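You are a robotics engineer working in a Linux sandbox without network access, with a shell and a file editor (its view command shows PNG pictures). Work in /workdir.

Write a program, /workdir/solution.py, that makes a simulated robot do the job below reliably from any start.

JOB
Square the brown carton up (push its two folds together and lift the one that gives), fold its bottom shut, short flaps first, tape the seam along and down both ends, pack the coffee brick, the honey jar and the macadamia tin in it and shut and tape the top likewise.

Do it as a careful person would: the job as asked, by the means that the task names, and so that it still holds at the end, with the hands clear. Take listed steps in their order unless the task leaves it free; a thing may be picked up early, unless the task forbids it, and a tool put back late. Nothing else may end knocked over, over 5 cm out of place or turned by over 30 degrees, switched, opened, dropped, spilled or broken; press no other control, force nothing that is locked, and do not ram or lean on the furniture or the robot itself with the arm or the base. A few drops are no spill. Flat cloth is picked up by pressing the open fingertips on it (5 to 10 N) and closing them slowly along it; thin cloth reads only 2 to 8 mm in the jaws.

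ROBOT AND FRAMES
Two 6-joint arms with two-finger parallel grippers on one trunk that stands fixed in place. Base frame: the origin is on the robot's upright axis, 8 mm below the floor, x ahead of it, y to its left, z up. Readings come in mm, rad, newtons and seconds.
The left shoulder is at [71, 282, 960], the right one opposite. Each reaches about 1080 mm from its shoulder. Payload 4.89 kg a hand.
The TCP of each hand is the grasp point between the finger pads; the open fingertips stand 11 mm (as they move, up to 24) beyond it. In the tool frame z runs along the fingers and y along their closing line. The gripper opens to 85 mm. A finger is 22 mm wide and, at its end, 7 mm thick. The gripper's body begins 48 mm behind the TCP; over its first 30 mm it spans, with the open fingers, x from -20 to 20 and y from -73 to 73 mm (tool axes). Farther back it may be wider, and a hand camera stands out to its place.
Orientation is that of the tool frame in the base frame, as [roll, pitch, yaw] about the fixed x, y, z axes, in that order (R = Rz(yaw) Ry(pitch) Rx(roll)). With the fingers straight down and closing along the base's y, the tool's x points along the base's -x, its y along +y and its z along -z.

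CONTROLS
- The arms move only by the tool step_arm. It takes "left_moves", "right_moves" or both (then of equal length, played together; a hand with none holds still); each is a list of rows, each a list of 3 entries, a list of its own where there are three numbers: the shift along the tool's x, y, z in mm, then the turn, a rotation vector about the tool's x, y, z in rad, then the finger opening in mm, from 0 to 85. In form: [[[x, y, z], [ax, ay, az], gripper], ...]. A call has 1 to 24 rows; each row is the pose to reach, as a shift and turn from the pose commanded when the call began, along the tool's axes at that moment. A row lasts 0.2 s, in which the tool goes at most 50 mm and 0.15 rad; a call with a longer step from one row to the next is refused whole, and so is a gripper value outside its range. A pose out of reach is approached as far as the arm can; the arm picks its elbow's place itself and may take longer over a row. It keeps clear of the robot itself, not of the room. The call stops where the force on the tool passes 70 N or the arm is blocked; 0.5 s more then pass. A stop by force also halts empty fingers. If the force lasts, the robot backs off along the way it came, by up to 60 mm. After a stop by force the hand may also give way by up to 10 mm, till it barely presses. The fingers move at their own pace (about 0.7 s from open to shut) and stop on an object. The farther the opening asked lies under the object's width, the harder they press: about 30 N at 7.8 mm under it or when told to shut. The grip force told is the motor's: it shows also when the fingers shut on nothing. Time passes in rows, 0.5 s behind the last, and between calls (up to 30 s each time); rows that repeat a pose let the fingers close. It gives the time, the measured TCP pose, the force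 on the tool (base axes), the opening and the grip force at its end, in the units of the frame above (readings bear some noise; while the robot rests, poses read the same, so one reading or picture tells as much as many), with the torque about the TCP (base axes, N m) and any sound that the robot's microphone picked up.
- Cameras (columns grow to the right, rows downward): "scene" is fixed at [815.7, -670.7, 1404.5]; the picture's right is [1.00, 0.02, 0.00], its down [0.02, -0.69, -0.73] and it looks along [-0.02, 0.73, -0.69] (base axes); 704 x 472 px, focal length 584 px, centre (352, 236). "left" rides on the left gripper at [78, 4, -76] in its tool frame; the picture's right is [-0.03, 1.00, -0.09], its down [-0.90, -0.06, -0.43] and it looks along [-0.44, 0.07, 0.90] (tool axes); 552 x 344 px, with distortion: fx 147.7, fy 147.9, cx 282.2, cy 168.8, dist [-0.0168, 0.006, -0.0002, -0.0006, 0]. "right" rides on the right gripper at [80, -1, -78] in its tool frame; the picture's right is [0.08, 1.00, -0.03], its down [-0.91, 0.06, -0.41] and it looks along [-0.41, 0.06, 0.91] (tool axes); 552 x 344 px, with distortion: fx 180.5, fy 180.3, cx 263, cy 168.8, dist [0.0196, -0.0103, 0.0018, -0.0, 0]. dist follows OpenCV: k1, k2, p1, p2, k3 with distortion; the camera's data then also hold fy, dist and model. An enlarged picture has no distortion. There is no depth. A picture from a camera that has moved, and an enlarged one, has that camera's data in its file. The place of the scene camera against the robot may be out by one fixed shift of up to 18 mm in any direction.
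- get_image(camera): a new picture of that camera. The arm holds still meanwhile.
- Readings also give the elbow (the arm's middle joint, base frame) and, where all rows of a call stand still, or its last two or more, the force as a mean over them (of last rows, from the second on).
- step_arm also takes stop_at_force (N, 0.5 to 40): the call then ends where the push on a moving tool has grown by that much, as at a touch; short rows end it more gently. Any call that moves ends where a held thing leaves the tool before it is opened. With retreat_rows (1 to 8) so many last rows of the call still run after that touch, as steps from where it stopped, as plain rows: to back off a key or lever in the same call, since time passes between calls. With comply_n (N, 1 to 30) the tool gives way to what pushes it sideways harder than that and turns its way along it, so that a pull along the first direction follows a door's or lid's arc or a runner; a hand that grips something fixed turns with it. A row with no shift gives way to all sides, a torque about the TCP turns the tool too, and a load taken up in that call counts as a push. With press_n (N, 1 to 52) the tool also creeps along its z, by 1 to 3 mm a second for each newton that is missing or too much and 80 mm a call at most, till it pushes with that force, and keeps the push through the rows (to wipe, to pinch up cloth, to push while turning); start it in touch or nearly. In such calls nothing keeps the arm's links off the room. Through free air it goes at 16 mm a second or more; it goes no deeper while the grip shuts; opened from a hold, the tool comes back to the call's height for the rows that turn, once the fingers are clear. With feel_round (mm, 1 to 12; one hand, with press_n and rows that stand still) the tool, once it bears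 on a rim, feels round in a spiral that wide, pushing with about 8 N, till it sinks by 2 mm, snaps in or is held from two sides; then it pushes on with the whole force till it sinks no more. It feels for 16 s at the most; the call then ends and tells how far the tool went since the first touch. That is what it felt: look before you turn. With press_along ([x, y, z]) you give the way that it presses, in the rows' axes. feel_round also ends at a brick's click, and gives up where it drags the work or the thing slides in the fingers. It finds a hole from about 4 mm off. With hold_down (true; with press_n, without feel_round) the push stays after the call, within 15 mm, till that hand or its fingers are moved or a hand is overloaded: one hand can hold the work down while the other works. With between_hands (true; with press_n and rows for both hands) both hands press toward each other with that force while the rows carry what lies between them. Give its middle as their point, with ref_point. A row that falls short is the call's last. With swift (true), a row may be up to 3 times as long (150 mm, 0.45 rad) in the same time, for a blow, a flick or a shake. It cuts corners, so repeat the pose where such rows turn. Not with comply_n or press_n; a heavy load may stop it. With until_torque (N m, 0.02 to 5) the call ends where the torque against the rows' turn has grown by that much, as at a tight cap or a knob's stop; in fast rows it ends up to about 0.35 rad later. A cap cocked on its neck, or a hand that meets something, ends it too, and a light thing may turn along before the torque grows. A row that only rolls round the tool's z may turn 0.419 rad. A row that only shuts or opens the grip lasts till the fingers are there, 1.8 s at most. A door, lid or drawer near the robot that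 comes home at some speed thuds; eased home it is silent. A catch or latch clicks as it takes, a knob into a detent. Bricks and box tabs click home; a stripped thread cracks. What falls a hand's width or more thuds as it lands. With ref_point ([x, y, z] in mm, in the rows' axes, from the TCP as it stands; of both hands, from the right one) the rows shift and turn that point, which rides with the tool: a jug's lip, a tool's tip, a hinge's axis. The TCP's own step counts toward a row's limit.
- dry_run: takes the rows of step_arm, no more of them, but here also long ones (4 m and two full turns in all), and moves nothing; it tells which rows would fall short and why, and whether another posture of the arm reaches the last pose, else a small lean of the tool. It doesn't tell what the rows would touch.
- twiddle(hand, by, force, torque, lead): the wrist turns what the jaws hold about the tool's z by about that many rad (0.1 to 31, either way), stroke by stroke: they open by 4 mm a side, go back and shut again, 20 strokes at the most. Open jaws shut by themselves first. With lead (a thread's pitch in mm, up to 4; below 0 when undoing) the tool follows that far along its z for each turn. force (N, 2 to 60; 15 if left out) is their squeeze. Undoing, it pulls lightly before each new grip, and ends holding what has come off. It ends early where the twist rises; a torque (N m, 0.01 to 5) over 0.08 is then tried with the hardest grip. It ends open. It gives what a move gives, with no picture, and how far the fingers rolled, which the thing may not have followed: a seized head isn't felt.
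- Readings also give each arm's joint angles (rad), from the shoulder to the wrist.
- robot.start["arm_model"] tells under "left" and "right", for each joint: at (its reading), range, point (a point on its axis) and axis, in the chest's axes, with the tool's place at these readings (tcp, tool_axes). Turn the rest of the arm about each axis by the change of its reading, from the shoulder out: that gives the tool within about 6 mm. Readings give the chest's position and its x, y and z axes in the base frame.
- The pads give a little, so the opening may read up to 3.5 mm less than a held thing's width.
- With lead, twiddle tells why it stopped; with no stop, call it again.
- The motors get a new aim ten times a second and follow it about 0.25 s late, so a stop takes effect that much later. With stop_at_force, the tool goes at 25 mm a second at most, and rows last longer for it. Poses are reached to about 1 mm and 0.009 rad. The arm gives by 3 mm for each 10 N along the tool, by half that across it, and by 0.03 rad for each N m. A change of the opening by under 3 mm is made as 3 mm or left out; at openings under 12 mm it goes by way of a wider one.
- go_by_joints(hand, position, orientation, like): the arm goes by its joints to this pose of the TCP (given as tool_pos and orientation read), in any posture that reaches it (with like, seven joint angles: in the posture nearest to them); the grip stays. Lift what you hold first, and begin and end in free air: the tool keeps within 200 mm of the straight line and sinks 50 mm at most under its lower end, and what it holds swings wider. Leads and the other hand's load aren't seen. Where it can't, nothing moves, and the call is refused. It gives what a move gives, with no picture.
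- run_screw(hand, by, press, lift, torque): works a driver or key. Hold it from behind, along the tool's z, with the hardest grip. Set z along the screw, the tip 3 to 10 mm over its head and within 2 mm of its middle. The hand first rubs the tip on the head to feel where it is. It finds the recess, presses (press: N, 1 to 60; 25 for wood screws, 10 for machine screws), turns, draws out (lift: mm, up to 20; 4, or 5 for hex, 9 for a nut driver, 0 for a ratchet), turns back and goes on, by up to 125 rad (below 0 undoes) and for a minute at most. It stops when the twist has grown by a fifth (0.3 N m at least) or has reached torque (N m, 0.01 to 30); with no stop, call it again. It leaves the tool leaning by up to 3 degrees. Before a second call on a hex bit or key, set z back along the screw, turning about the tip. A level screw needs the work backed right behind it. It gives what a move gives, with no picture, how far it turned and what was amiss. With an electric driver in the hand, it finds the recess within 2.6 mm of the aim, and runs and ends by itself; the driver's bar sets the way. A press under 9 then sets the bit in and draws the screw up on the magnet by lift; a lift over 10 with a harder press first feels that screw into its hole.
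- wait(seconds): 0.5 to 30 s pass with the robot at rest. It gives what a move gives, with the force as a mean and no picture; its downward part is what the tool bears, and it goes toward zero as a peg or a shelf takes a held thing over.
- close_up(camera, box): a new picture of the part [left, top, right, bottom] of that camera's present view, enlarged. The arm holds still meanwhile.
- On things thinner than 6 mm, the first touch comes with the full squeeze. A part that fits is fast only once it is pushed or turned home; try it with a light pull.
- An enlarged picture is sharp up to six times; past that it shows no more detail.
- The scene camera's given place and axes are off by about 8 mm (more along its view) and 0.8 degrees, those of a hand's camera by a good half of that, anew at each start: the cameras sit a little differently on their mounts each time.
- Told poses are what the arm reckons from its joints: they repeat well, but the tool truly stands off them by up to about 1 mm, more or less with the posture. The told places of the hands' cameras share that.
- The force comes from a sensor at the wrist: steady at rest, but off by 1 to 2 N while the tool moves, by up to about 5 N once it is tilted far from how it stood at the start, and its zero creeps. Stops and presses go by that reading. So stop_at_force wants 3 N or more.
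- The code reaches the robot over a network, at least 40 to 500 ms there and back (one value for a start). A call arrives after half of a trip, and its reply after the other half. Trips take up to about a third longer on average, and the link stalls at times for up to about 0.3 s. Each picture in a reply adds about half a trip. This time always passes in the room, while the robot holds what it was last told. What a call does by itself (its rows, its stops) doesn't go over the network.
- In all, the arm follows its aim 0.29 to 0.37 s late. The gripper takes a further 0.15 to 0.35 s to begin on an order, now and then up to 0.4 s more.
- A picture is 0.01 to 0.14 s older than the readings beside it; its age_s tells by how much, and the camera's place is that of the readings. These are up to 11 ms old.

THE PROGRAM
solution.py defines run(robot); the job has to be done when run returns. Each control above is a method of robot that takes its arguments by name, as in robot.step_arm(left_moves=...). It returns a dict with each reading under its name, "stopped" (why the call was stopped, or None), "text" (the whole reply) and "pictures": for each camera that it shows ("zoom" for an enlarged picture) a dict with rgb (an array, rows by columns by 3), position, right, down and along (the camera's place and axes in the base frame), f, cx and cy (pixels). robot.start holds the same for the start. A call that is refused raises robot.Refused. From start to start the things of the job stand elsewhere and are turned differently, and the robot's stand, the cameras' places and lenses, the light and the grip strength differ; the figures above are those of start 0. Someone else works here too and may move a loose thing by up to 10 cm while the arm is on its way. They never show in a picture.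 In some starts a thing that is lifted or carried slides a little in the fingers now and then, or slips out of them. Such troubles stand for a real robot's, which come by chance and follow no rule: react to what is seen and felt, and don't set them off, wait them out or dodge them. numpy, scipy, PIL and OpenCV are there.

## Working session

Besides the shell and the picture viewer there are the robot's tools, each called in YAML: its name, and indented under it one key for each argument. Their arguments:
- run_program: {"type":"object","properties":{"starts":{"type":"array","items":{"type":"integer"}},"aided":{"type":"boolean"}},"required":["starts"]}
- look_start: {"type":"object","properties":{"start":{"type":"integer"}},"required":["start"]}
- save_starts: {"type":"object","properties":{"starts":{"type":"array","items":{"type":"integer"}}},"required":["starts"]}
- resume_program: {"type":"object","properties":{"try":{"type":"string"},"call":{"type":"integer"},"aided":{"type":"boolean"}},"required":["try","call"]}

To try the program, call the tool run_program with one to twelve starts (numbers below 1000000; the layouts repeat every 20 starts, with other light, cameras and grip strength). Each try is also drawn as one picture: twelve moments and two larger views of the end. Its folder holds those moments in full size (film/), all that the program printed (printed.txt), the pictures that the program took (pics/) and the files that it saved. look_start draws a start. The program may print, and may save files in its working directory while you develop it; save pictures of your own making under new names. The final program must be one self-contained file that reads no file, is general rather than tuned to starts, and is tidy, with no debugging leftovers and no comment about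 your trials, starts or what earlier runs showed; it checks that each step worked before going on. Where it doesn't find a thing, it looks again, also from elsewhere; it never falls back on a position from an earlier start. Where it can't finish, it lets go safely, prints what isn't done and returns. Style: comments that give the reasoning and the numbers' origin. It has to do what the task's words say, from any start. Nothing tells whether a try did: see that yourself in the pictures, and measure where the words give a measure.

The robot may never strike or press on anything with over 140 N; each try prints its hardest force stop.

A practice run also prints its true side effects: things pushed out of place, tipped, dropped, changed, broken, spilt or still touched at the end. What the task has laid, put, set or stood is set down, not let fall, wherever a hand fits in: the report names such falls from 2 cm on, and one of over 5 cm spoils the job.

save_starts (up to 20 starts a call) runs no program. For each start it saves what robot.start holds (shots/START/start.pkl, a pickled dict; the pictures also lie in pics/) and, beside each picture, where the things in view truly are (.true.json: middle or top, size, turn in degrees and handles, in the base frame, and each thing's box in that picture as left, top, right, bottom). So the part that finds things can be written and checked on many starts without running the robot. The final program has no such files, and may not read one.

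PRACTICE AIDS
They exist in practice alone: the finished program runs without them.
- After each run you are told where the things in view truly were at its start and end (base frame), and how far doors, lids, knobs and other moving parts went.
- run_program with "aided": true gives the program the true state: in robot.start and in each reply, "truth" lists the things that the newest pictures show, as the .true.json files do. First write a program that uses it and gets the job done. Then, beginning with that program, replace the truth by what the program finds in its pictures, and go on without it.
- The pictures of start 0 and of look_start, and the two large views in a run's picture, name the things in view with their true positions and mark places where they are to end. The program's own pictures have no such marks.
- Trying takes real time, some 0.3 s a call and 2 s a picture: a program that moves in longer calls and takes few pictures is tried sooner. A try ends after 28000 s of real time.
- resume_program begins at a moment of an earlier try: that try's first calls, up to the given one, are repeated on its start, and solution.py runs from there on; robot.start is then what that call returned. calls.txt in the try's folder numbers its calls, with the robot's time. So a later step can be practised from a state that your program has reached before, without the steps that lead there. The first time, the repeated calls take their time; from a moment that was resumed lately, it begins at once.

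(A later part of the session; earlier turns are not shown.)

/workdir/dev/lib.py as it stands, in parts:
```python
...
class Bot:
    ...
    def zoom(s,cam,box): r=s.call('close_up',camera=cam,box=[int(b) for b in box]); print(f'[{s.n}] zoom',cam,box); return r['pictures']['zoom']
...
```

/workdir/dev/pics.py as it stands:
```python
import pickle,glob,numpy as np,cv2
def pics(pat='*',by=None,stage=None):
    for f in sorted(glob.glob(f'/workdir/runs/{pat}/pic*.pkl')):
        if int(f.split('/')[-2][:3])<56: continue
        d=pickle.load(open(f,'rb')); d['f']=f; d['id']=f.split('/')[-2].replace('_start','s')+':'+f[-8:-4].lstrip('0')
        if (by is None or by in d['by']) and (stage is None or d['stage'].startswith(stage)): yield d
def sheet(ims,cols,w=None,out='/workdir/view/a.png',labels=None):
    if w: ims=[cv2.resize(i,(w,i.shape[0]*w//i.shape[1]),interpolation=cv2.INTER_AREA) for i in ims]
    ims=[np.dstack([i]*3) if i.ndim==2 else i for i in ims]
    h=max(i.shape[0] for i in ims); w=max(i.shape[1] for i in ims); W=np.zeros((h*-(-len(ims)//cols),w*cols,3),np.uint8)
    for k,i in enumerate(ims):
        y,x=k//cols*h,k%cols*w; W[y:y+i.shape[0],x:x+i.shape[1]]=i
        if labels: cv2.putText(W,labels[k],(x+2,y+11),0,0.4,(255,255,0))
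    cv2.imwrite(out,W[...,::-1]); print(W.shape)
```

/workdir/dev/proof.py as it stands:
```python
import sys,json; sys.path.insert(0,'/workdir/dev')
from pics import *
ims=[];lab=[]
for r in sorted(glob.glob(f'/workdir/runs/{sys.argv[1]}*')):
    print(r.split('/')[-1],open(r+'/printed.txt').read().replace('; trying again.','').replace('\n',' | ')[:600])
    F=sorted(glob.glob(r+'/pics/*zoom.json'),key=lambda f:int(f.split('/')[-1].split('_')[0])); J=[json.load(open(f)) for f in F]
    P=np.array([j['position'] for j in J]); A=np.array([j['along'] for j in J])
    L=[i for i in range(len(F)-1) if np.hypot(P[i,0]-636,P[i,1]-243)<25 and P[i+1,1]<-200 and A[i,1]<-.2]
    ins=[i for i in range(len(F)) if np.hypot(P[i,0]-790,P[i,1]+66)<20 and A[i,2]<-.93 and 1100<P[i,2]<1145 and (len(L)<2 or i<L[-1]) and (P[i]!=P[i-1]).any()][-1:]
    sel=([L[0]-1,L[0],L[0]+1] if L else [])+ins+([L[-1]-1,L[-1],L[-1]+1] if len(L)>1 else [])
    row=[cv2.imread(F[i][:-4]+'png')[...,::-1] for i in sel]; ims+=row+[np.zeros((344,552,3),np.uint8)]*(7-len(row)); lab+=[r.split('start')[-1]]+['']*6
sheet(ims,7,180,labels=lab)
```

```bash
cd /workdir && cmp solution.py old/final_078.py && echo same && python3 -m py_compile solution.py && wc -l solution.py && grep -n -E "open\(|imwrite|np\.save|pickle|truth|\.save\(" solution.py; python3 dev/proof.py 078
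```

```text
same
1677 solution.py
078_start124 The carton is packed, shut and taped. | 
078_start126 put_aside: the left hand is empty | The carton is packed, shut and taped. | 
078_start127 The carton is packed, shut and taped. | 
078_start128 The carton is packed, shut and taped. | 
078_start129 put_aside: the left hand is empty | The carton is packed, shut and taped. | 
078_start130 The carton is packed, shut and taped. | 
078_start131 The carton is packed, shut and taped. | 
078_start132 The carton is packed, shut and taped. | 
078_start133 The carton is packed, shut and taped. | 
078_start143 pack_good: the left hand is empty | tape: the right hand is empty | The carton is packed, shut and taped. | 
(1130, 1260, 3)
```

View /workdir/view/a.png

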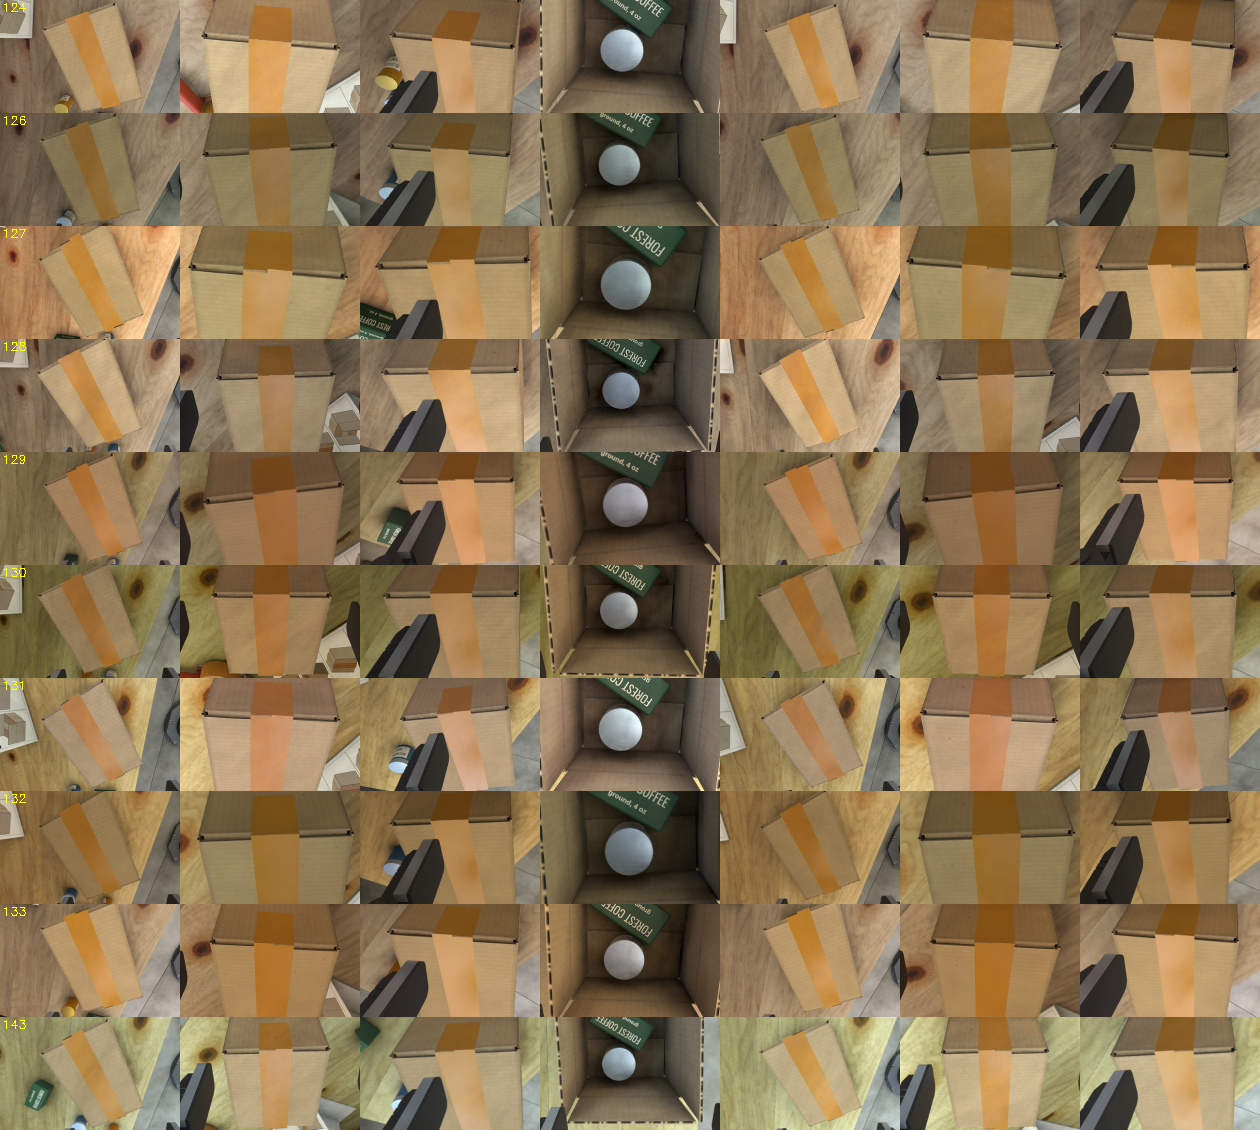

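```bash
cd /workdir && cat dev/proof.py; for s in 126 129 143; do d=$(ls -d */078_start$s 2>/dev/null || ls -d 078_start$s); echo "== $d"; ls $d; cat $d/printed.txt | tail -20; done
```

```text
import sys,json; sys.path.insert(0,'/workdir/dev')
from pics import *
ims=[];lab=[]
for r in sorted(glob.glob(f'/workdir/runs/{sys.argv[1]}*')):
    print(r.split('/')[-1],open(r+'/printed.txt').read().replace('; trying again.','').replace('\n',' | ')[:600])
    F=sorted(glob.glob(r+'/pics/*zoom.json'),key=lambda f:int(f.split('/')[-1].split('_')[0])); J=[json.load(open(f)) for f in F]
    P=np.array([j['position'] for j in J]); A=np.array([j['along'] for j in J])
    L=[i for i in range(len(F)-1) if np.hypot(P[i,0]-636,P[i,1]-243)<25 and P[i+1,1]<-200 and A[i,1]<-.2]
    ins=[i for i in range(len(F)) if np.hypot(P[i,0]-790,P[i,1]+66)<20 and A[i,2]<-.93 and 1100<P[i,2]<1145 and (len(L)<2 or i<L[-1]) and (P[i]!=P[i-1]).any()][-1:]
    sel=([L[0]-1,L[0],L[0]+1] if L else [])+ins+([L[-1]-1,L[-1],L[-1]+1] if len(L)>1 else [])
    row=[cv2.imread(F[i][:-4]+'png')[...,::-1] for i in sel]; ims+=row+[np.zeros((344,552,3),np.uint8)]*(7-len(row)); lab+=[r.split('start')[-1]]+['']*6
sheet(ims,7,180,labels=lab)
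== runs/078_start126
calls.txt
film
film.png
pics
printed.txt
solution.py
put_aside: the left hand is empty; trying again.
The carton is packed, shut and taped.
== runs/078_start129
calls.txt
film
film.png
pics
printed.txt
solution.py
put_aside: the left hand is empty; trying again.
The carton is packed, shut and taped.
== runs/078_start143
calls.txt
film
film.png
pics
printed.txt
solution.py
pack_good: the left hand is empty; trying again.
tape: the right hand is empty; trying again.
The carton is packed, shut and taped.
```

```bash
cd /workdir && head -5 runs/078_start126/calls.txt; for s in 126 129 143; do echo "== $s"; wc -l runs/078_start$s/calls.txt; grep -n -i -E "left the|leaves|thud|slip|fell|lost|held thing" runs/078_start$s/calls.txt | head; done; grep -n "hand is empty" solution.py; grep -n -A45 "^def put_aside" solution.py
```

```text
1 3.3 s step_arm
2 3.7 s close_up
3 4.3 s close_up
4 6.7 s step_arm
5 7.1 s close_up
== 126
587 runs/078_start126/calls.txt
== 129
584 runs/078_start129/calls.txt
== 143
775 runs/078_start143/calls.txt
294:                raise Slipped(f'the {hand} hand is empty')
```

```bash
cd /workdir && grep -n -E "^def |^class |^    def " solution.py | sed -n 1,200p; cat dev/pics.py
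```

```text
24:class Trouble(Exception):
28:class Slipped(Trouble):
34:def vec(*values):
38:def norm(v):
42:def unit(v):
46:def sin(degrees):
50:def cos(degrees):
54:def heading(v):
58:def wrap(degrees, period=360):
62:def rot(axis, degrees):
66:def rotvec(matrix):
70:def steps(first, last, most):
75:class Pose(NamedTuple):
81:    def moved(self, shift):
84:    def up(self, height):
87:    def back(self, distance):
90:    def grip(self, opening):
93:    def turned(self, turn, about):
96:    def distance(self, other):
100:    def towards(self, other, part):
105:class Place(NamedTuple):
111:    def R(self):
114:    def __call__(self, local):
119:    def local(self, point):
122:    def shifted(self, x, y=0):
125:    def towards(self, other, part):
134:def attitude(camera, lean=0):
139:def finger_length(opening):
144:def tips_at(point, R, opening, edge=0):
149:def hand_points(pose):
164:def wrist_link(hand, p, fingers):
173:def roll_of(hand, pose):
179:def rolled(hand, p, fingers, roll):
185:def stretch(hand, pose):
190:def reachable(hand, *poses):
194:def within_reach(hand, pose):
206:class Arms:
209:    def __init__(self, robot):
217:    def call(self, control, **arguments):
227:    def pose(self, hand):
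232:    def force(self, hand):
235:    def rows(self, ways, pace):
248:    def move(self, left=(), right=(), pace=FAST, touch=None):
277:    def ease(self, **ways):
282:    def feel(self, hand, goal, newtons=4):
289:    def check_holds(self):
296:    def swing(self, hand, goal, start=None):
307:    def travel(self, **goals):
310:    def set_grip(self, hand, opening):
315:    def grasp(self, hand, width, squeeze):
320:    def release(self, hand, opening):
324:    def press(self, hands, way, newtons, zero, limit, stiffness=3.5):
349:class Stance(NamedTuple):
367:class Thing(NamedTuple):
376:    def fallen(self):
380:    def distance(self, points):
412:class Shape(NamedTuple):
421:    def radius(self):
425:def oblong(left, right, near, far, *heights):
429:def circle(x, y, radius, *heights):
442:def good_shape(good):
451:def carton_shape(stance):
468:class Lie(NamedTuple):
473:    def __call__(self, points):
483:def gun_shape(lie):
495:class View:
498:    def __init__(self, picture, correction=np.zeros(6)):
505:    def pixels(self, points):
509:    def rays(self, pixels):
513:    def onto(self, z, points):
517:    def colours(self, points):
525:def grid(middle, reach, step):
532:def track(views, middle):
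551:def calibrate(pictures, middle):
555:    def meet(correction):
563:    def errors(correction):
579:def hues(colours):
584:def edge_field(colours):
594:def likeness(colours, paint):
600:def stencils(view, shape, place, step, sides):
605:    def flatten(points):
620:def fit_map(view, shape, near, reach, turns, step):
631:def match(views, shape, near, reach, span, step):
648:def settle(views, shape, near, reach, span):
658:def gun_slip(view, hand):
678:    def misses(slip):
695:def best_fit(views, shapes, near, reach, span):
701:class Eyes:
704:    def __init__(self, arms):
710:    def close_up(self, hand, points):
719:    def view(self, hand, points):
722:    def calibrate(self, hand, pictures, middle):
726:    def set_table(self, height):
732:    def find(self, hand, shapes, least, near=None, yaw=0, span=180):
751:    def flat(self, hand):
756:    def carton(self, views, stances, near):
761:    def good(self, hand, name, near=None):
767:    def gun(self, hand, near=None):
773:    def gun_slip(self):
777:    def taped(self, hand, place, first, last):
797:def beside_ends(hand, height, pitch, reach):
804:def on_flap(inward, crease, angle, radius):
810:def gun_hold(lie, camera, lean):
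826:class Job:
829:    def __init__(self, robot):
841:    def spot(self, x, y, yaw=0):
845:    def bench(self):
851:    def stand(self):
856:    def box(self):
861:    def crease(self):
867:    def overview(self, y, x=750):
871:    def rest(self, *hands):
874:    def search(self, what, hand, look, *arguments):
885:    def find_flat(self, near):
892:    def find_good(self, name):
896:    def find_carton(self, near, *stances):
914:    def withdraw(self):
936:    def recover(self):
944:    def persist(self, step, *arguments):
956:    def calibrate(self):
969:    def survey(self):
986:    def in_the_way(self, good):
997:    def clear_table(self):
1003:    def drag(self, start, goal, newtons, **spots):
1025:    def fetch_carton(self):
1038:    def obstacles(self, but):
1045:    def gap(self, good):
1051:    def room(self, pose, but=None, also=()):
1059:    def best_grasp(self, good, style=None):
1077:    def drag_good(self, good):
1090:    def take(self, name, style=None):
1116:    def fly(self, **goals):
1127:    def park(self):
1151:    def put_aside(self, name):
1163:    def square(self):
1217:    def by_the_ends(self, *poses, pace=STEADY):
1222:    def squeeze(self, place):
1226:    def clasp(self, height, pitch):
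1238:    def let_go(self, place, height, pitch):
1242:    def quarter_turn(self, before, after):
1263:    def slide_to(self, goal):
1277:    def stand_up(self):
1280:    def turn_over(self):
1286:    def pack(self):
1294:    def lies_inside(self, name):
1299:    def pack_good(self, name):
1336:    def fold_flaps(self):
1408:    def gun_grasp(self, place):
1418:    def find_gun(self):
1430:    def is_home(self, place, lie):
1434:    def right_gun(self, place, lie):
1453:    def sliding_way(self, lie, places):
1471:    def lead_gun(self, lie, way):
1483:    def take_gun(self):
1512:    def find_roller(self):
1519:    def return_gun(self):
1531:    def bring_gun_home(self):
1540:    def gun_at(self, x, height, tilt, skew=0):
1545:    def roll(self, way, newtons, *points):
1570:    def beside_box(self, camera, lean):
1574:    def lay_tape(self):
1608:    def cut_tape(self):
1631:    def tape(self):
1640:    def taped(self):
1655:def run(robot):
import pickle,glob,numpy as np,cv2
def pics(pat='*',by=None,stage=None):
    for f in sorted(glob.glob(f'/workdir/runs/{pat}/pic*.pkl')):
        if int(f.split('/')[-2][:3])<56: continue
        d=pickle.load(open(f,'rb')); d['f']=f; d['id']=f.split('/')[-2].replace('_start','s')+':'+f[-8:-4].lstrip('0')
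        if (by is None or by in d['by']) and (stage is None or d['stage'].startswith(stage)): yield d
def sheet(ims,cols,w=None,out='/workdir/view/a.png',labels=None):
    if w: ims=[cv2.resize(i,(w,i.shape[0]*w//i.shape[1]),interpolation=cv2.INTER_AREA) for i in ims]
    ims=[np.dstack([i]*3) if i.ndim==2 else i for i in ims]
    h=max(i.shape[0] for i in ims); w=max(i.shape[1] for i in ims); W=np.zeros((h*-(-len(ims)//cols),w*cols,3),np.uint8)
    for k,i in enumerate(ims):
        y,x=k//cols*h,k%cols*w; W[y:y+i.shape[0],x:x+i.shape[1]]=i
        if labels: cv2.putText(W,labels[k],(x+2,y+11),0,0.4,(255,255,0))
    cv2.imwrite(out,W[...,::-1]); print(W.shape)
```

```bash
cd /workdir && sed -n '206,322p;914,1000p;1077,1162p;1286,1335p' solution.py; for s in 126 129; do echo "== $s"; sed -n 1,75p runs/078_start$s/calls.txt | paste -sd'|' ; ls runs/078_start$s/pics | grep png | head -40 | paste -sd' '; done
```

```text
class Arms:
    """Moves both hands through poses in the base frame and keeps the newest readings."""

    def __init__(self, robot):
        self.robot = robot
        self.readings = dict(robot.start)
        self.heard = []
        self.holding = {}  # the least width of what each hand holds
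        self.aim = {hand: self.pose(hand) for hand in HANDS}  # where each hand is meant to be
        self.sent = dict(self.aim)  # what the robot's rows count from: a stop resets it for both hands

    def call(self, control, **arguments):
        try:
            reply = getattr(self.robot, control)(**arguments)
        except self.robot.Refused as refusal:
            raise Trouble(str(refusal)) from refusal
        self.readings.update(reply)
        for line in re.findall(r'^heard:(.*)$', reply['text'], re.M):
            self.heard += re.findall(r'\w+', line)
        return reply

    def pose(self, hand):
        R = Rotation.from_euler('xyz', self.readings[hand + '_orientation']).as_matrix()
        opening = float(np.clip(self.readings[hand + '_grip_width'], 0, 85))
        return Pose(vec(*self.readings[hand + '_tool_pos']), R, opening)

    def force(self, hand):
        return vec(*self.readings[hand + '_wrist_force'])

    def rows(self, ways, pace):
        """Cut the ways into rows; both hands pass their n-th waypoints together."""
        rows, here = [], dict(self.aim)
        most_turn = min(0.145, pace / 130)  # a row may turn by 0.15 rad at most
        for i in range(max(map(len, ways.values()))):
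            goal = {hand: way[i] if i < len(way) else here[hand] for hand, way in ways.items()}
            need = max(max(norm(goal[h].p - here[h].p) / pace, norm(rotvec(here[h].R.T @ goal[h].R)) / most_turn)
                       for h in HANDS)
            count = max(1, int(np.ceil(need)))
            rows += [{h: here[h].towards(goal[h], (k + 1) / count) for h in HANDS} for k in range(count)]
            here = goal
        return rows

    def move(self, left=(), right=(), pace=FAST, touch=None):
        """Go through the waypoints; with `touch`, only until that force is felt, and tell whether it was."""
        ways = {'left': list(left), 'right': list(right)}
        rows = self.rows(ways, pace)
        while rows:
            batch = rows[:24]  # as many as a call takes
            arguments = {} if touch is None else {'stop_at_force': touch}
            for hand, (p, R, _) in self.sent.items():
                arguments[hand + '_moves'] = [
                    [(R.T @ (row[hand].p - p)).tolist(), rotvec(R.T @ row[hand].R).tolist(), float(row[hand].g)]
                    for row in batch]
            reply = self.call('step_arm', **arguments)
            why = reply['stopped'] or ('out of reach' in reply['text'] and 'a pose is out of reach')
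            if not why:
                self.aim, self.sent, rows = dict(batch[-1]), dict(batch[-1]), rows[24:]
                self.check_holds()
                continue
            done = int(np.argmin([sum(row[h].distance(self.pose(h)) for h in HANDS) for row in batch]))
            self.sent = {hand: self.pose(hand).grip(batch[done][hand].g) for hand in HANDS}
            self.aim.update({hand: self.sent[hand] for hand in HANDS if ways[hand]})
            self.check_holds()
            if 'held thing' in why:  # also told when a finger leaves card that it only pressed on
                rows = rows[min(done + 1, len(rows) - 1):] if pace < FAST / 2 else rows[done:]
            elif touch and reply['stopped']:
                return True
            else:
                raise Trouble(why)
        return False

    def ease(self, **ways):
        """Go through waypoints near things, and stop at a touch that was not meant."""
        if self.move(pace=5, touch=15, **ways):  # well over the sensor's drift, well under any harm
            raise Trouble('a hand met something on its way')

    def feel(self, hand, goal, newtons=4):
        """Go towards a pose until something bears the hand; it stays there, and its pose is told."""
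        if not self.move(pace=3, touch=newtons, **{hand: [goal]}):
            raise Trouble(f'the {hand} hand found nothing to rest on')
        self.aim[hand] = goal.up(self.pose(hand).p[2] - goal.p[2])
        return self.aim[hand]

    def check_holds(self):
        """Fingers that have come closer than a held thing is wide have lost it."""
        for hand, width in list(self.holding.items()):
            if self.pose(hand).g < width:
                del self.holding[hand]
                raise Slipped(f'the {hand} hand is empty')

    def swing(self, hand, goal, start=None):
        """A straight way to a pose on which the last joint turns round the side where it has no end stop."""
        start = start or self.aim[hand]
        rolls = roll_of(hand, start), roll_of(hand, goal)
        way = []
        for part in np.arange(1, 6) / 6:
            p = start.towards(goal, part).p
            fingers = unit((1 - part) * start.R[:, 2] + part * goal.R[:, 2])
            way.append(Pose(p, rolled(hand, p, fingers, np.interp(part, (0, 1), rolls)), goal.g))
        return way + [goal]

    def travel(self, **goals):
        self.move(**{hand: self.swing(hand, goal) for hand, goal in goals.items()})

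    def set_grip(self, hand, opening):
        """Open or shut the fingers in place and tell the opening that they come to."""
        self.move(**{hand: [self.aim[hand].grip(opening)] * 2})
        return self.pose(hand).g

    def grasp(self, hand, width, squeeze):
        """Shut the fingers by `squeeze` under a thing's width; from now on, losing it raises Slipped."""
        self.holding[hand] = width - 5  # the pads give up to 3.5 mm
        self.set_grip(hand, width - squeeze)

    def release(self, hand, opening):
        self.holding.pop(hand, None)
        self.set_grip(hand, opening)
    def withdraw(self):
        """Take the hands out of the work, the left one first, as its arm may lie over the right one."""
        arms = self.arms
        for hand in HANDS[self.pinned:]:
            here = arms.aim[hand]
            if hand not in arms.holding:
                here = here.grip(min(85, here.g + 10))
            arms.move(pace=SLOW, **{hand: [here, here.back(15).up(20)]})
            level = self.eyes.table + (self.stance.top if self.stance else 150) + (220 if hand in arms.holding else 60)
            high = within_reach(hand, here.back(40).up(max(20, level - here.p[2])))
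            arms.move(pace=STEADY, **{hand: [high]})
            if hand == 'left':
                arms.travel(left=self.overview(380, 800).up(50).grip(high.g))
            elif hand in arms.holding:
                if (here.R @ GUN_HOLD.T)[2, 2] < 0.5:  # the gun is on edge, so near the carton
                    arms.travel(right=within_reach(hand, self.gun_at(200, self.stance.top + 50, -35)))
                self.return_gun()
        self.rest('right')
        if 'left' in arms.holding:
            self.park()
        self.rest(*HANDS[self.pinned:])

    def recover(self):
        """Withdraw; if that is broken off too, as by a slip, go on from where the hands are then."""
        for _ in range(3):
            try:
                return self.withdraw()
            except Trouble as trouble:
                print(f'While drawing back, {trouble}.')

    def persist(self, step, *arguments):
        """Do a step; where it goes wrong, draw back and begin it anew with a fresh look."""
        for _ in range(RETRIES):
            try:
                return step(*arguments)
            except Trouble as trouble:
                print(f'{step.__name__}: {trouble}; trying again.')
                self.recover()
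        return step(*arguments)

    # ------------------------------------------------------------------------ getting ready

    def calibrate(self):
        """Look at the table from five sides with each camera, to learn how it sits on its bracket."""
        middles = {hand: vec(840, -260 * SIDE[hand], self.eyes.table) for hand in HANDS}
        pictures = {hand: [] for hand in HANDS}
        sides = ((90, 0, -30, 0), (135, -15, -30, 50), (270, 0, -30, 0), (225, 10, -50, -50), (180, -15, -30, 0))
        for camera, lean, x, y in sides:
            self.arms.travel(**{hand: Pose(middles[hand] + (x, y * side, 285), attitude(-side * camera, lean), 85)
                                for hand, side in SIDE.items()})
            for hand in HANDS:
                pictures[hand].append(self.eyes.close_up(hand, grid(middles[hand], 160, 160)))
        for hand in HANDS:
            self.eyes.calibrate(hand, pictures[hand], middles[hand])

    def survey(self):
        """Find the table's exact height by touching the flat carton, then the places of all things."""
        arms, eyes = self.arms, self.eyes
        self.calibrate()
        flat = self.find_flat(self.spot(790, -160))
        top = tips_at(flat((50, -30, FLAT_HEIGHT)), attitude(180), 60)
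        arms.travel(right=top.up(22))
        higher = arms.feel('right', top.up(-9)).p[2] - top.p[2]
        if higher > 8:
            raise Trouble('the hand did not come down on the carton')
        eyes.set_table(eyes.table + higher)
        self.find_flat(flat)
        arms.travel(left=self.overview(190), right=self.overview(-450))
        self.gun_home, _ = self.search('tape gun', 'right', eyes.gun)
        for name in GOODS:
            self.find_good(name)

    def in_the_way(self, good):
        """Whether a good would meet the carton, or a low hand with its camera, during the work."""
        zones = [(self.stand, 245, 140), (self.box, 200, 140)]  # how far to the left, and to either side
        if not self.carton:
            zones += [(self.flat, 195, 140), (self.bench, 245, 140), (self.bench, 280, 40)]
        for place, reach, breadth in zones:
            x, y, _ = place.local(good.place.o)
            if x > -reach - good.length / 2 and abs(y) < breadth + good.length / 2:
                return True
        return False

    def clear_table(self):
        """Put aside the goods that are in the way, the leftmost first, which frees places for the others."""
        for name in sorted(self.goods, key=lambda name: -self.goods[name].place.o[1]):
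            if self.in_the_way(self.find_good(name)):
    def drag_good(self, good):
        """Slide and turn a good by the shortest clear way to where it can be grasped, and a third further."""
        for distance, turn, direction in product(range(60, 180, 20), (0, 25, -25, 50, -50), range(0, 360, 15)):
            way = rot(Z, direction) @ X
            goal = Place(good.place(distance * way), good.place.yaw + turn)
            path = [good._replace(place=good.place.towards(goal, part)) for part in steps(0, 1, 0.17)]
            x, y, _ = goal.o
            clear = min(map(self.gap, path)) > min(15, self.gap(good))
            if PARKING_X[0] < x < 1000 and y < PARKING_Y[-1] and clear and all(map(self.best_grasp, path[3:])):
                # The fingers press behind its middle, so that it does not tip forward.
                return self.drag(good.place, goal, 8, left=good.height * Z - 6 * way)
        raise Trouble(f'the {good.name} cannot be grasped where it is')

    def take(self, name, style=None):
        """Pick a good up, after a close look has shown it where the hand is heading."""
        arms = self.arms
        good = self.goods[name]
        for _ in range(4):
            grasp = self.best_grasp(good, style)
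            if not grasp:
                raise Trouble(f'the {name} cannot be grasped where it is')
            self.fly(left=grasp.back(80).up(20))
            seen = self.eyes.good('left', name, good.place)
            if not seen:
                raise Trouble(f'the {name} is not where it was')
            shift, turn = seen.place.o - good.place.o, 0 if seen.round else wrap(seen.place.yaw - good.place.yaw, 180)
            settled = seen.round == good.round and norm(shift) < 12 and abs(turn) < 10
            grasp = grasp.turned(rot(Z, turn), good.place.o).moved(shift)
            good = self.goods[name] = seen
            if settled:
                break
        else:
            raise Trouble(f'the {name} does not keep still')
        arms.move(left=[grasp.back(55)], pace=STEADY)
        arms.ease(left=[grasp])
        arms.grasp('left', good.width, 9)
        self.load = good, arms.aim['left']
        arms.move(left=[arms.aim['left'].up(10), arms.aim['left'].back(60).up(40)], pace=STEADY)

    def fly(self, **goals):
        """Bring the hands to poses, by ways high enough to clear the carton if they pass near."""
        ways = {}
        for hand, goal in goals.items():
            here, way = self.arms.aim[hand], self.arms.swing(hand, goal)
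            if self.carton and min(norm((pose.p - self.carton.o)[:2]) for pose in [here] + way) < 260:
                level = self.eyes.table + self.stance.top + 70
                way = [pose.up(max(0, level - pose.p[2])) for pose in [here.grip(goal.g)] + way] + [goal]
            ways[hand] = [within_reach(hand, pose) for pose in way[:-1]] + [goal]
        self.arms.move(**ways)

    def park(self):
        """Set the good in the left hand on the nearest free place from which it can be packed."""
        arms = self.arms
        good, held = self.load
        options = []
        for x, y, camera in product(PARKING_X, PARKING_Y, (180, 150, 210, 90, 270)):
            turn = wrap(camera - heading(held.R[:, 0]))
            there = good._replace(place=self.spot(x, y, camera))
            pose = held.turned(rot(Z, turn), good.place.o).moved(there.place.o - good.place.o)
            if not self.in_the_way(there) and reachable('left', pose, pose.up(85), pose.back(80).up(25)):
                gap = min(self.gap(there), 45)
                room = min(self.room(pose.grip(good.width + 24), good.name), gap, 20)
                cost = norm(there.place.o - good.place.o) + abs(camera - 180) - 5 * gap - 30 * room  # room comes first
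                options.append((cost, there, pose))
        if not options:
            raise Trouble(f'there is no free place for the {good.name}')
        _, there, pose = min(options, key=lambda option: option[0])
        self.fly(left=pose.up(85))
        arms.move(left=[pose.up(20)], pace=SLOW)
        arms.feel('left', pose.up(-10))
        arms.release('left', good.width + 20)
        arms.move(left=[arms.aim['left'].back(50), arms.aim['left'].back(80).up(20)])
        self.goods[good.name] = there

    def put_aside(self, name):
        for _ in range(3):
            if self.best_grasp(self.find_good(name)):
                break
            self.drag_good(self.goods[name])
            self.fly(left=self.overview(190))
        self.take(name)
        self.park()
        self.fly(left=self.overview(190))

    # ----------------------------------------------------------------------------- squaring

    def pack(self):
        self.arms.move(left=[self.carton(beside_ends('left', 250, 80, FREE + 40))])
        for name in GOODS:
            self.load = None
            self.persist(self.pack_good, name)
            del self.goods[name]
        self.rest('left')

    def lies_inside(self, name):
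        self.fly(left=self.carton(Pose(vec(-45, 0, 290), attitude(0, -15), 85)))  # the camera is over its middle
        good = self.eyes.good('left', name, self.carton._replace(o=self.carton.o + 2 * BOARD * Z))
        return good and (np.abs(self.carton.local(good.place.o)[:2]) < (HALF_LENGTH, HALF_WIDTH)).all()

    def pack_good(self, name):
        """Set a good in its place: the brick slantwise across the middle, the tin and the jar at the ends."""
        arms = self.arms
        self.rest('left')
        self.find_carton(self.carton, self.stance)
        if norm(self.carton.o - self.stand.o) > 20:
            self.slide_to(self.stand)
        arms.travel(left=self.overview(190), right=self.stand(Pose(vec(270, -20, 400), attitude(0, 22), 85)))
        if self.load:  # it was in the hand before, and may have slipped into the carton
            if self.lies_inside(name):
                return
            self.fly(left=self.overview(190))
        # The hand leans by 20 degrees to reach an end without touching its flap, and holds the brick off
        # its middle to leave room for the camera.
        lean, _ = style = (4, 15) if name == BRICK.name else (20, 0)
        if not self.best_grasp(self.find_good(name), style):
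            self.put_aside(name)
        self.take(name, style)
        held = self.load[1]
        floor = held.p[2] - self.eyes.table + 2 * BOARD
        way = [self.carton(Pose(vec(x, y, floor + lift), attitude(camera, lean), held.g))
               for x, y, lift, camera in WAYS_IN[name]]
        view = self.eyes.view('right', grid(self.carton.o + self.stance.top * Z, 200, 20))
        seen = self.eyes.carton([view], [self.stance], self.carton)
        if not seen or norm(seen[1].o - self.carton.o) > 20:
            raise Trouble('the carton has moved')
        self.fly(left=way[0])
        arms.ease(left=way[1:])
        down = arms.feel('left', way[-1].up(-32))
        arms.move(left=[down.up(1)], pace=SLOW)
        arms.release('left', held.g + 21)
        arms.move(left=[pose.grip(held.g + 21) for pose in way[::-1]], pace=STEADY)
        if not self.lies_inside(name):
            raise Trouble(f'the {name} is not in the carton')

    # -------------------------------------------------------------------------------- flaps

== 126
1 3.3 s step_arm|2 3.7 s close_up|3 4.3 s close_up|4 6.7 s step_arm|5 7.1 s close_up|6 7.7 s close_up|7 12.4 s step_arm|8 12.9 s close_up|9 13.5 s close_up|10 15.8 s step_arm|11 16.2 s close_up|12 16.8 s close_up|13 20.4 s step_arm|14 20.7 s close_up|15 21.3 s close_up|16 24.1 s step_arm|17 24.5 s close_up|18 25.4 s close_up|19 29.4 s step_arm|20 32.3 s step_arm|21 34.5 s step_arm|22 35.0 s close_up|23 35.9 s close_up|24 38.5 s step_arm|25 38.9 s close_up|26 40.1 s close_up|27 40.9 s close_up|28 41.5 s close_up|29 42.2 s close_up|30 42.9 s close_up|31 43.7 s close_up|32 44.4 s close_up|33 45.1 s close_up|34 45.8 s close_up|35 46.5 s close_up|36 47.2 s close_up|37 49.8 s step_arm|38 50.2 s close_up|39 50.9 s close_up|40 52.6 s step_arm|41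 55.9 s step_arm|42 58.7 s step_arm|43 60.7 s step_arm|44 63.1 s step_arm|45 65.9 s step_arm|46 68.7 s step_arm|47 70.8 s step_arm|48 72.7 s step_arm|49 74.9 s step_arm|50 75.3 s close_up|51 76.1 s close_up|52 76.9 s close_up|53 77.6 s close_up|54 81.4 s step_arm|55 81.8 s close_up|56 82.5 s close_up|57 84.3 s step_arm|58 87.5 s step_arm|59 90.0 s step_arm|60 92.6 s step_arm|61 95.1 s step_arm|62 98.5 s step_arm|63 100.7 s step_arm|64 102.1 s step_arm|65 104.4 s step_arm|66 106.6 s step_arm|67 107.0 s close_up|68 107.7 s close_up|69 111.5 s step_arm|70 111.9 s close_up|71 112.5 s close_up|72 114.2 s step_arm|73 117.5 s step_arm|74 120.1 s step_arm|75 122.1 s step_arm
000_left.png 000_right.png 000_scene.png 002_zoom.png 003_zoom.png 006_zoom.png 007_zoom.png 010_zoom.png 011_zoom.png 013_zoom.png 014_zoom.png 017_zoom.png 018_zoom.png 020_zoom.png 021_zoom.png 027_zoom.png 028_zoom.png 031_zoom.png 032_zoom.png 033_zoom.png 034_zoom.png 035_zoom.png 036_zoom.png 037_zoom.png 039_zoom.png 040_zoom.png 041_zoom.png 042_zoom.png 043_zoom.png 046_zoom.png 047_zoom.png 062_zoom.png 063_zoom.png 064_zoom.png 065_zoom.png 068_zoom.png 069_zoom.png 084_zoom.png 085_zoom.png 088_zoom.png
== 129
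1 3.2 s step_arm|2 3.3 s close_up|3 3.4 s close_up|4 5.5 s step_arm|5 5.6 s close_up|6 5.9 s close_up|7 10.3 s step_arm|8 10.3 s close_up|9 10.5 s close_up|10 12.4 s step_arm|11 12.5 s close_up|12 12.7 s close_up|13 15.8 s step_arm|14 15.9 s close_up|15 16.0 s close_up|16 18.7 s step_arm|17 18.8 s close_up|18 19.3 s close_up|19 22.8 s step_arm|20 25.2 s step_arm|21 27.2 s step_arm|22 27.3 s close_up|23 27.8 s close_up|24 30.0 s step_arm|25 30.1 s close_up|26 30.9 s close_up|27 31.2 s close_up|28 31.5 s close_up|29 31.8 s close_up|30 32.0 s close_up|31 32.3 s close_up|32 32.6 s close_up|33 32.9 s close_up|34 33.2 s close_up|35 33.4 s close_up|36 33.7 s close_up|37 39.4 s step_arm|38 39.4 s close_up|39 39.6 s close_up|40 40.9 s step_arm|41 43.9 s step_arm|42 45.6 s step_arm|43 47.4 s step_arm|44 53.0 s step_arm|45 55.8 s step_arm|46 58.3 s step_arm|47 60.5 s step_arm|48 61.6 s step_arm|49 63.0 s step_arm|50 67.0 s step_arm|51 67.0 s close_up|52 67.3 s close_up|53 67.5 s close_up|54 67.8 s close_up|55 69.9 s step_arm|56 70.0 s close_up|57 70.2 s close_up|58 71.5 s step_arm|59 74.5 s step_arm|60 76.2 s step_arm|61 78.5 s step_arm|62 80.9 s step_arm|63 84.2 s step_arm|64 86.1 s step_arm|65 87.3 s step_arm|66 89.2 s step_arm|67 91.2 s step_arm|68 91.2 s close_up|69 91.5 s close_up|70 93.7 s step_arm|71 93.8 s close_up|72 94.0 s close_up|73 95.3 s step_arm|74 98.2 s step_arm|75 100.6 s step_arm
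000_left.png 000_right.png 000_scene.png 002_zoom.png 003_zoom.png 006_zoom.png 007_zoom.png 009_zoom.png 010_zoom.png 013_zoom.png 014_zoom.png 016_zoom.png 017_zoom.png 020_zoom.png 021_zoom.png 026_zoom.png 027_zoom.png 029_zoom.png 030_zoom.png 032_zoom.png 033_zoom.png 034_zoom.png 035_zoom.png 036_zoom.png 037_zoom.png 038_zoom.png 039_zoom.png 040_zoom.png 041_zoom.png 044_zoom.png 045_zoom.png 061_zoom.png 062_zoom.png 063_zoom.png 064_zoom.png 066_zoom.png 067_zoom.png 082_zoom.png 083_zoom.png 085_zoom.png
```

```bash
cd /workdir && python3 - <<'E'
import itertools
for s,lo,hi in ((126,36,130),(129,36,130),(143,330,520)):
    L=[l.split() for l in open(f'runs/078_start{s}/calls.txt')]
    T=[0]+[float(l[1]) for l in L]
    print('==',s)
    for k,g in itertools.groupby(range(lo,hi),key=lambda i:L[i][3]):
        g=list(g)
        print(g[0]+1,k,len(g),[round(T[i+1]-T[i],1) for i in g] if k=='step_arm' else '')
E
for s in 126 129; do ls runs/078_start$s/pics | grep png | sed -n 36,62p | paste -sd' '; done
```

```text
== 126
37 step_arm 1 [2.6]
38 close_up 2 
40 step_arm 10 [1.7, 3.3, 2.8, 2.0, 2.4, 2.8, 2.8, 2.1, 1.9, 2.2]
50 close_up 4 
54 step_arm 1 [3.8]
55 close_up 2 
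57 step_arm 10 [1.8, 3.2, 2.5, 2.6, 2.5, 3.4, 2.2, 1.4, 2.3, 2.2]
67 close_up 2 
69 step_arm 1 [3.8]
70 close_up 2 
72 step_arm 10 [1.7, 3.3, 2.6, 2.0, 2.5, 2.8, 2.8, 1.4, 1.8, 2.4]
82 close_up 4 
86 step_arm 1 [3.7]
87 close_up 2 
89 step_arm 11 [1.7, 3.3, 2.8, 2.0, 3.6, 2.8, 2.7, 2.1, 1.8, 2.2, 2.4]
100 close_up 2 
102 step_arm 13 [4.1, 3.2, 1.2, 1.2, 1.4, 1.3, 1.2, 1.2, 1.2, 5.8, 4.2, 2.1, 3.5]
115 close_up 2 
117 step_arm 14 [4.7, 2.7, 2.7, 2.6, 1.3, 2.7, 2.0, 1.7, 1.6, 2.1, 2.7, 2.7, 3.0, 3.5]
== 129
37 step_arm 1 [5.7]
38 close_up 2 
40 step_arm 11 [1.3, 3.0, 1.7, 1.8, 5.6, 2.8, 2.5, 2.2, 1.1, 1.4, 4.0]
51 close_up 4 
55 step_arm 1 [2.1]
56 close_up 2 
58 step_arm 10 [1.3, 3.0, 1.7, 2.3, 2.4, 3.3, 1.9, 1.2, 1.9, 2.0]
68 close_up 2 
70 step_arm 1 [2.2]
71 close_up 2 
73 step_arm 10 [1.3, 2.9, 2.4, 1.8, 2.1, 2.5, 2.5, 1.2, 1.5, 2.0]
83 close_up 4 
87 step_arm 1 [3.4]
88 close_up 2 
90 step_arm 11 [1.3, 3.0, 2.8, 1.8, 3.3, 2.5, 2.5, 1.2, 1.7, 1.9, 2.0]
101 close_up 2 
103 step_arm 13 [4.4, 3.8, 1.0, 0.9, 1.1, 1.0, 0.9, 1.0, 0.9, 5.6, 1.9, 1.9, 3.1]
116 close_up 2 
118 step_arm 13 [3.5, 1.5, 2.3, 2.4, 0.9, 2.4, 1.7, 1.4, 1.3, 1.8, 2.3, 2.4, 2.7]
== 143
331 step_arm 1 [2.5]
332 close_up 1 
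333 step_arm 1 [2.5]
334 close_up 1 
335 step_arm 3 [3.7, 3.4, 2.3]
338 close_up 1 
339 step_arm 1 [2.6]
340 close_up 1 
341 step_arm 1 [2.4]
342 close_up 1 
343 step_arm 1 [3.2]
344 close_up 4 
348 step_arm 14 [5.2, 3.1, 1.3, 1.2, 1.3, 1.2, 1.3, 1.3, 1.2, 1.3, 1.2, 5.1, 2.1, 3.5]
362 close_up 2 
364 step_arm 1 [6.2]
365 close_up 2 
367 step_arm 11 [1.8, 3.3, 2.7, 2.0, 4.7, 2.9, 2.7, 1.4, 1.9, 3.2, 3.5]
378 close_up 2 
380 step_arm 13 [1.9, 3.4, 2.7, 1.9, 2.3, 2.0, 2.3, 2.3, 1.4, 3.5, 2.3, 2.2, 3.5]
393 close_up 1 
394 step_arm 1 [2.7]
395 close_up 1 
396 step_arm 1 [2.5]
397 close_up 1 
398 step_arm 2 [3.3, 3.9]
400 close_up 5 
405 step_arm 1 [4.2]
406 close_up 2 
408 step_arm 1 [3.8]
409 close_up 2 
411 step_arm 4 [1.8, 3.5, 2.6, 2.1]
415 close_up 1 
416 step_arm 8 [4.7, 5.8, 4.5, 2.8, 1.2, 1.9, 3.3, 5.0]
424 close_up 2 
426 step_arm 2 [3.8, 2.3]
428 close_up 1 
429 step_arm 1 [2.7]
430 close_up 1 
431 step_arm 1 [2.6]
432 close_up 1 
433 step_arm 1 [3.9]
434 close_up 2 
436 step_arm 1 [4.6]
437 close_up 2 
439 step_arm 4 [1.8, 3.3, 2.7, 2.0]
443 close_up 1 
444 step_arm 9 [5.9, 5.9, 4.2, 2.8, 1.2, 1.9, 3.2, 6.3, 2.7]
453 close_up 2 
455 step_arm 2 [4.6, 3.2]
457 close_up 1 
458 step_arm 1 [3.4]
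459 close_up 1 
460 step_arm 1 [2.5]
461 close_up 1 
462 step_arm 1 [3.1]
463 close_up 2 
465 step_arm 1 [3.8]
466 close_up 2 
468 step_arm 4 [1.8, 3.2, 2.5, 2.1]
472 close_up 1 
473 step_arm 8 [4.9, 5.8, 3.1, 2.8, 1.3, 1.8, 2.9, 2.7]
481 close_up 2 
483 step_arm 2 [3.8, 2.3]
485 close_up 1 
486 step_arm 1 [2.7]
487 close_up 1 
488 step_arm 1 [2.5]
489 close_up 1 
490 step_arm 9 [5.4, 5.9, 2.8, 2.5, 3.8, 2.1, 1.5, 1.6, 2.3]
499 close_up 1 
500 step_arm 1 [2.5]
501 close_up 1 
502 step_arm 1 [2.5]
503 close_up 1 
504 step_arm 17 [4.3, 3.1, 3.2, 2.7, 2.9, 2.2, 1.8, 2.9, 1.9, 5.8, 2.3, 2.1, 2.1, 3.1, 2.6, 2.3, 1.5]
068_zoom.png 069_zoom.png 084_zoom.png 085_zoom.png 088_zoom.png 089_zoom.png 103_zoom.png 104_zoom.png 105_zoom.png 106_zoom.png 109_zoom.png 110_zoom.png 125_zoom.png 126_zoom.png 142_zoom.png 143_zoom.png 181_zoom.png 183_zoom.png 185_zoom.png 187_zoom.png 189_zoom.png 192_zoom.png 208_zoom.png 211_zoom.png 213_zoom.png 215_zoom.png 217_zoom.png
066_zoom.png 067_zoom.png 082_zoom.png 083_zoom.png 085_zoom.png 086_zoom.png 100_zoom.png 101_zoom.png 102_zoom.png 103_zoom.png 106_zoom.png 107_zoom.png 122_zoom.png 123_zoom.png 139_zoom.png 140_zoom.png 179_zoom.png 181_zoom.png 183_zoom.png 185_zoom.png 187_zoom.png 189_zoom.png 207_zoom.png 209_zoom.png 212_zoom.png 214_zoom.png 216_zoom.png
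```

```bash
cd /workdir && sed -n '997,1002p;1655,1677p' solution.py; python3 - <<'E'
import itertools
for s,lo,hi in ((126,130,400),(129,130,400)):
    L=[l.split() for l in open(f'runs/078_start{s}/calls.txt')]
    T=[0]+[float(l[1]) for l in L]
    print('==',s)
    out=[]
    for k,g in itertools.groupby(range(lo,hi),key=lambda i:L[i][3]):
        g=list(g)
        out.append(f"{g[0]+1}:{k[0]}{len(g)}")
    print(' '.join(out))
E
cat > /tmp/inc.py <<'E'
import sys,json; sys.path.insert(0,'/workdir/dev')
from pics import *
ims=[];lab=[]
for s,calls in ((126,(38,39,50,51,52,53,55,56,67,68,70,71,82,83,84,85,87,88)),(129,(38,39,51,52,53,54,56,57,68,69,71,72,83,84,85,86,88,89)),(143,(362,363,365,366,378,379,393,400,401,402,403,404,406,407,409,410,424,425))):
    r=f'/workdir/runs/078_start{s}'
    C=[int(l.split()[0]) for l in open(r+'/calls.txt') if 'close_up' in l]
    F=sorted(glob.glob(r+'/pics/*zoom.png'),key=lambda f:int(f.split('/')[-1].split('_')[0]))
    print(s,len(C),len(F))
    for c in calls:
        ims.append(cv2.resize(cv2.imread(F[C.index(c)])[...,::-1],(552,344))); lab.append(f'{s}:{c}')
sheet(ims,6,230,labels=lab)
E
python3 /tmp/inc.py
```

```text
    def clear_table(self):
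        """Put aside the goods that are in the way, the leftmost first, which frees places for the others."""
        for name in sorted(self.goods, key=lambda name: -self.goods[name].place.o[1]):
            if self.in_the_way(self.find_good(name)):
                self.persist(self.put_aside, name)

def run(robot):
    job = Job(robot)
    plan = [
        ('find the things', job.persist, job.survey),
        ('make room for the carton', job.clear_table),
        ('square the carton up', job.persist, job.square),
        ('turn its bottom up', job.stand_up),
        ('fold the bottom shut', job.persist, job.fold_flaps),
        ('tape the bottom', job.persist, job.tape),
        ('turn the carton over', job.turn_over),
        ('pack the goods', job.pack),
        ('fold the top shut', job.persist, job.fold_flaps),
        ('tape the top', job.persist, job.tape),
    ]
    for done, (_, step, *arguments) in enumerate(plan):
        try:
            step(*arguments)
        except Trouble as trouble:
            job.pinned = False  # so the left hand leaves the flaps, too
            job.recover()
            print(f'Stopped, because {trouble}.  Not done:', ', '.join(what for what, *_ in plan[done:]))
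            return
    print('The carton is packed, shut and taped.')
== 126
131:s9 140:w1 141:s6 147:c1 148:s1 149:c1 150:s1 151:c1 152:s1 153:c1 154:s1 155:c1 156:s1 157:c1 158:s14 172:c1 173:s1 174:c1 175:s1 176:c1 177:s1 178:c1 179:s1 180:c1 181:s1 182:c1 183:s9 192:c1 193:s1 194:c1 195:s1 196:c1 197:s23 220:c2 222:s2 224:c2 226:s4 230:c1 231:s4 235:c1 236:s10 246:c1 247:s9 256:c1 257:s13 270:c1 271:s30 301:c2 303:s2 305:c1 306:s1 307:c1 308:s1 309:c2 311:s1 312:c2 314:s2 316:c1 317:s1 318:c1 319:s1 320:c1 321:s14 335:c1 336:s1 337:c1 338:s1 339:c1 340:s1 341:c1 342:s1 343:c1 344:s1 345:c1 346:s15 361:c1 362:s1 363:c1 364:s1 365:c1 366:s3 369:c1 370:s1 371:c1 372:s1 373:c1 374:s1 375:c2 377:s1 378:c2 380:s4 384:c1 385:s8 393:c2 395:s2 397:c1 398:s1 399:c1 400:s1
== 129
131:s11 142:w1 143:s6 149:c1 150:s1 151:c1 152:s1 153:c1 154:s1 155:c1 156:s1 157:c1 158:s1 159:c1 160:s15 175:c1 176:s1 177:c1 178:s1 179:c1 180:s1 181:c1 182:s1 183:c1 184:s1 185:c1 186:s9 195:c1 196:s1 197:c1 198:s1 199:c1 200:s23 223:c2 225:s2 227:c2 229:s4 233:c1 234:s3 237:c1 238:s8 246:c1 247:s9 256:c1 257:s12 269:c1 270:s32 302:c2 304:s2 306:c1 307:s1 308:c1 309:s1 310:c2 312:s1 313:c2 315:s2 317:c1 318:s1 319:c1 320:s1 321:c1 322:s14 336:c1 337:s1 338:c1 339:s1 340:c1 341:s1 342:c1 343:s1 344:c1 345:s1 346:c1 347:s14 361:c1 362:s1 363:c1 364:s1 365:c1 366:s3 369:c1 370:s1 371:c1 372:s1 373:c1 374:s1 375:c2 377:s1 378:c2 380:s4 384:c1 385:s8 393:c2 395:s2 397:c1 398:s1 399:c1 400:s1
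126 145 145
129 145 145
143 244 244
(1287, 1380, 3)
```

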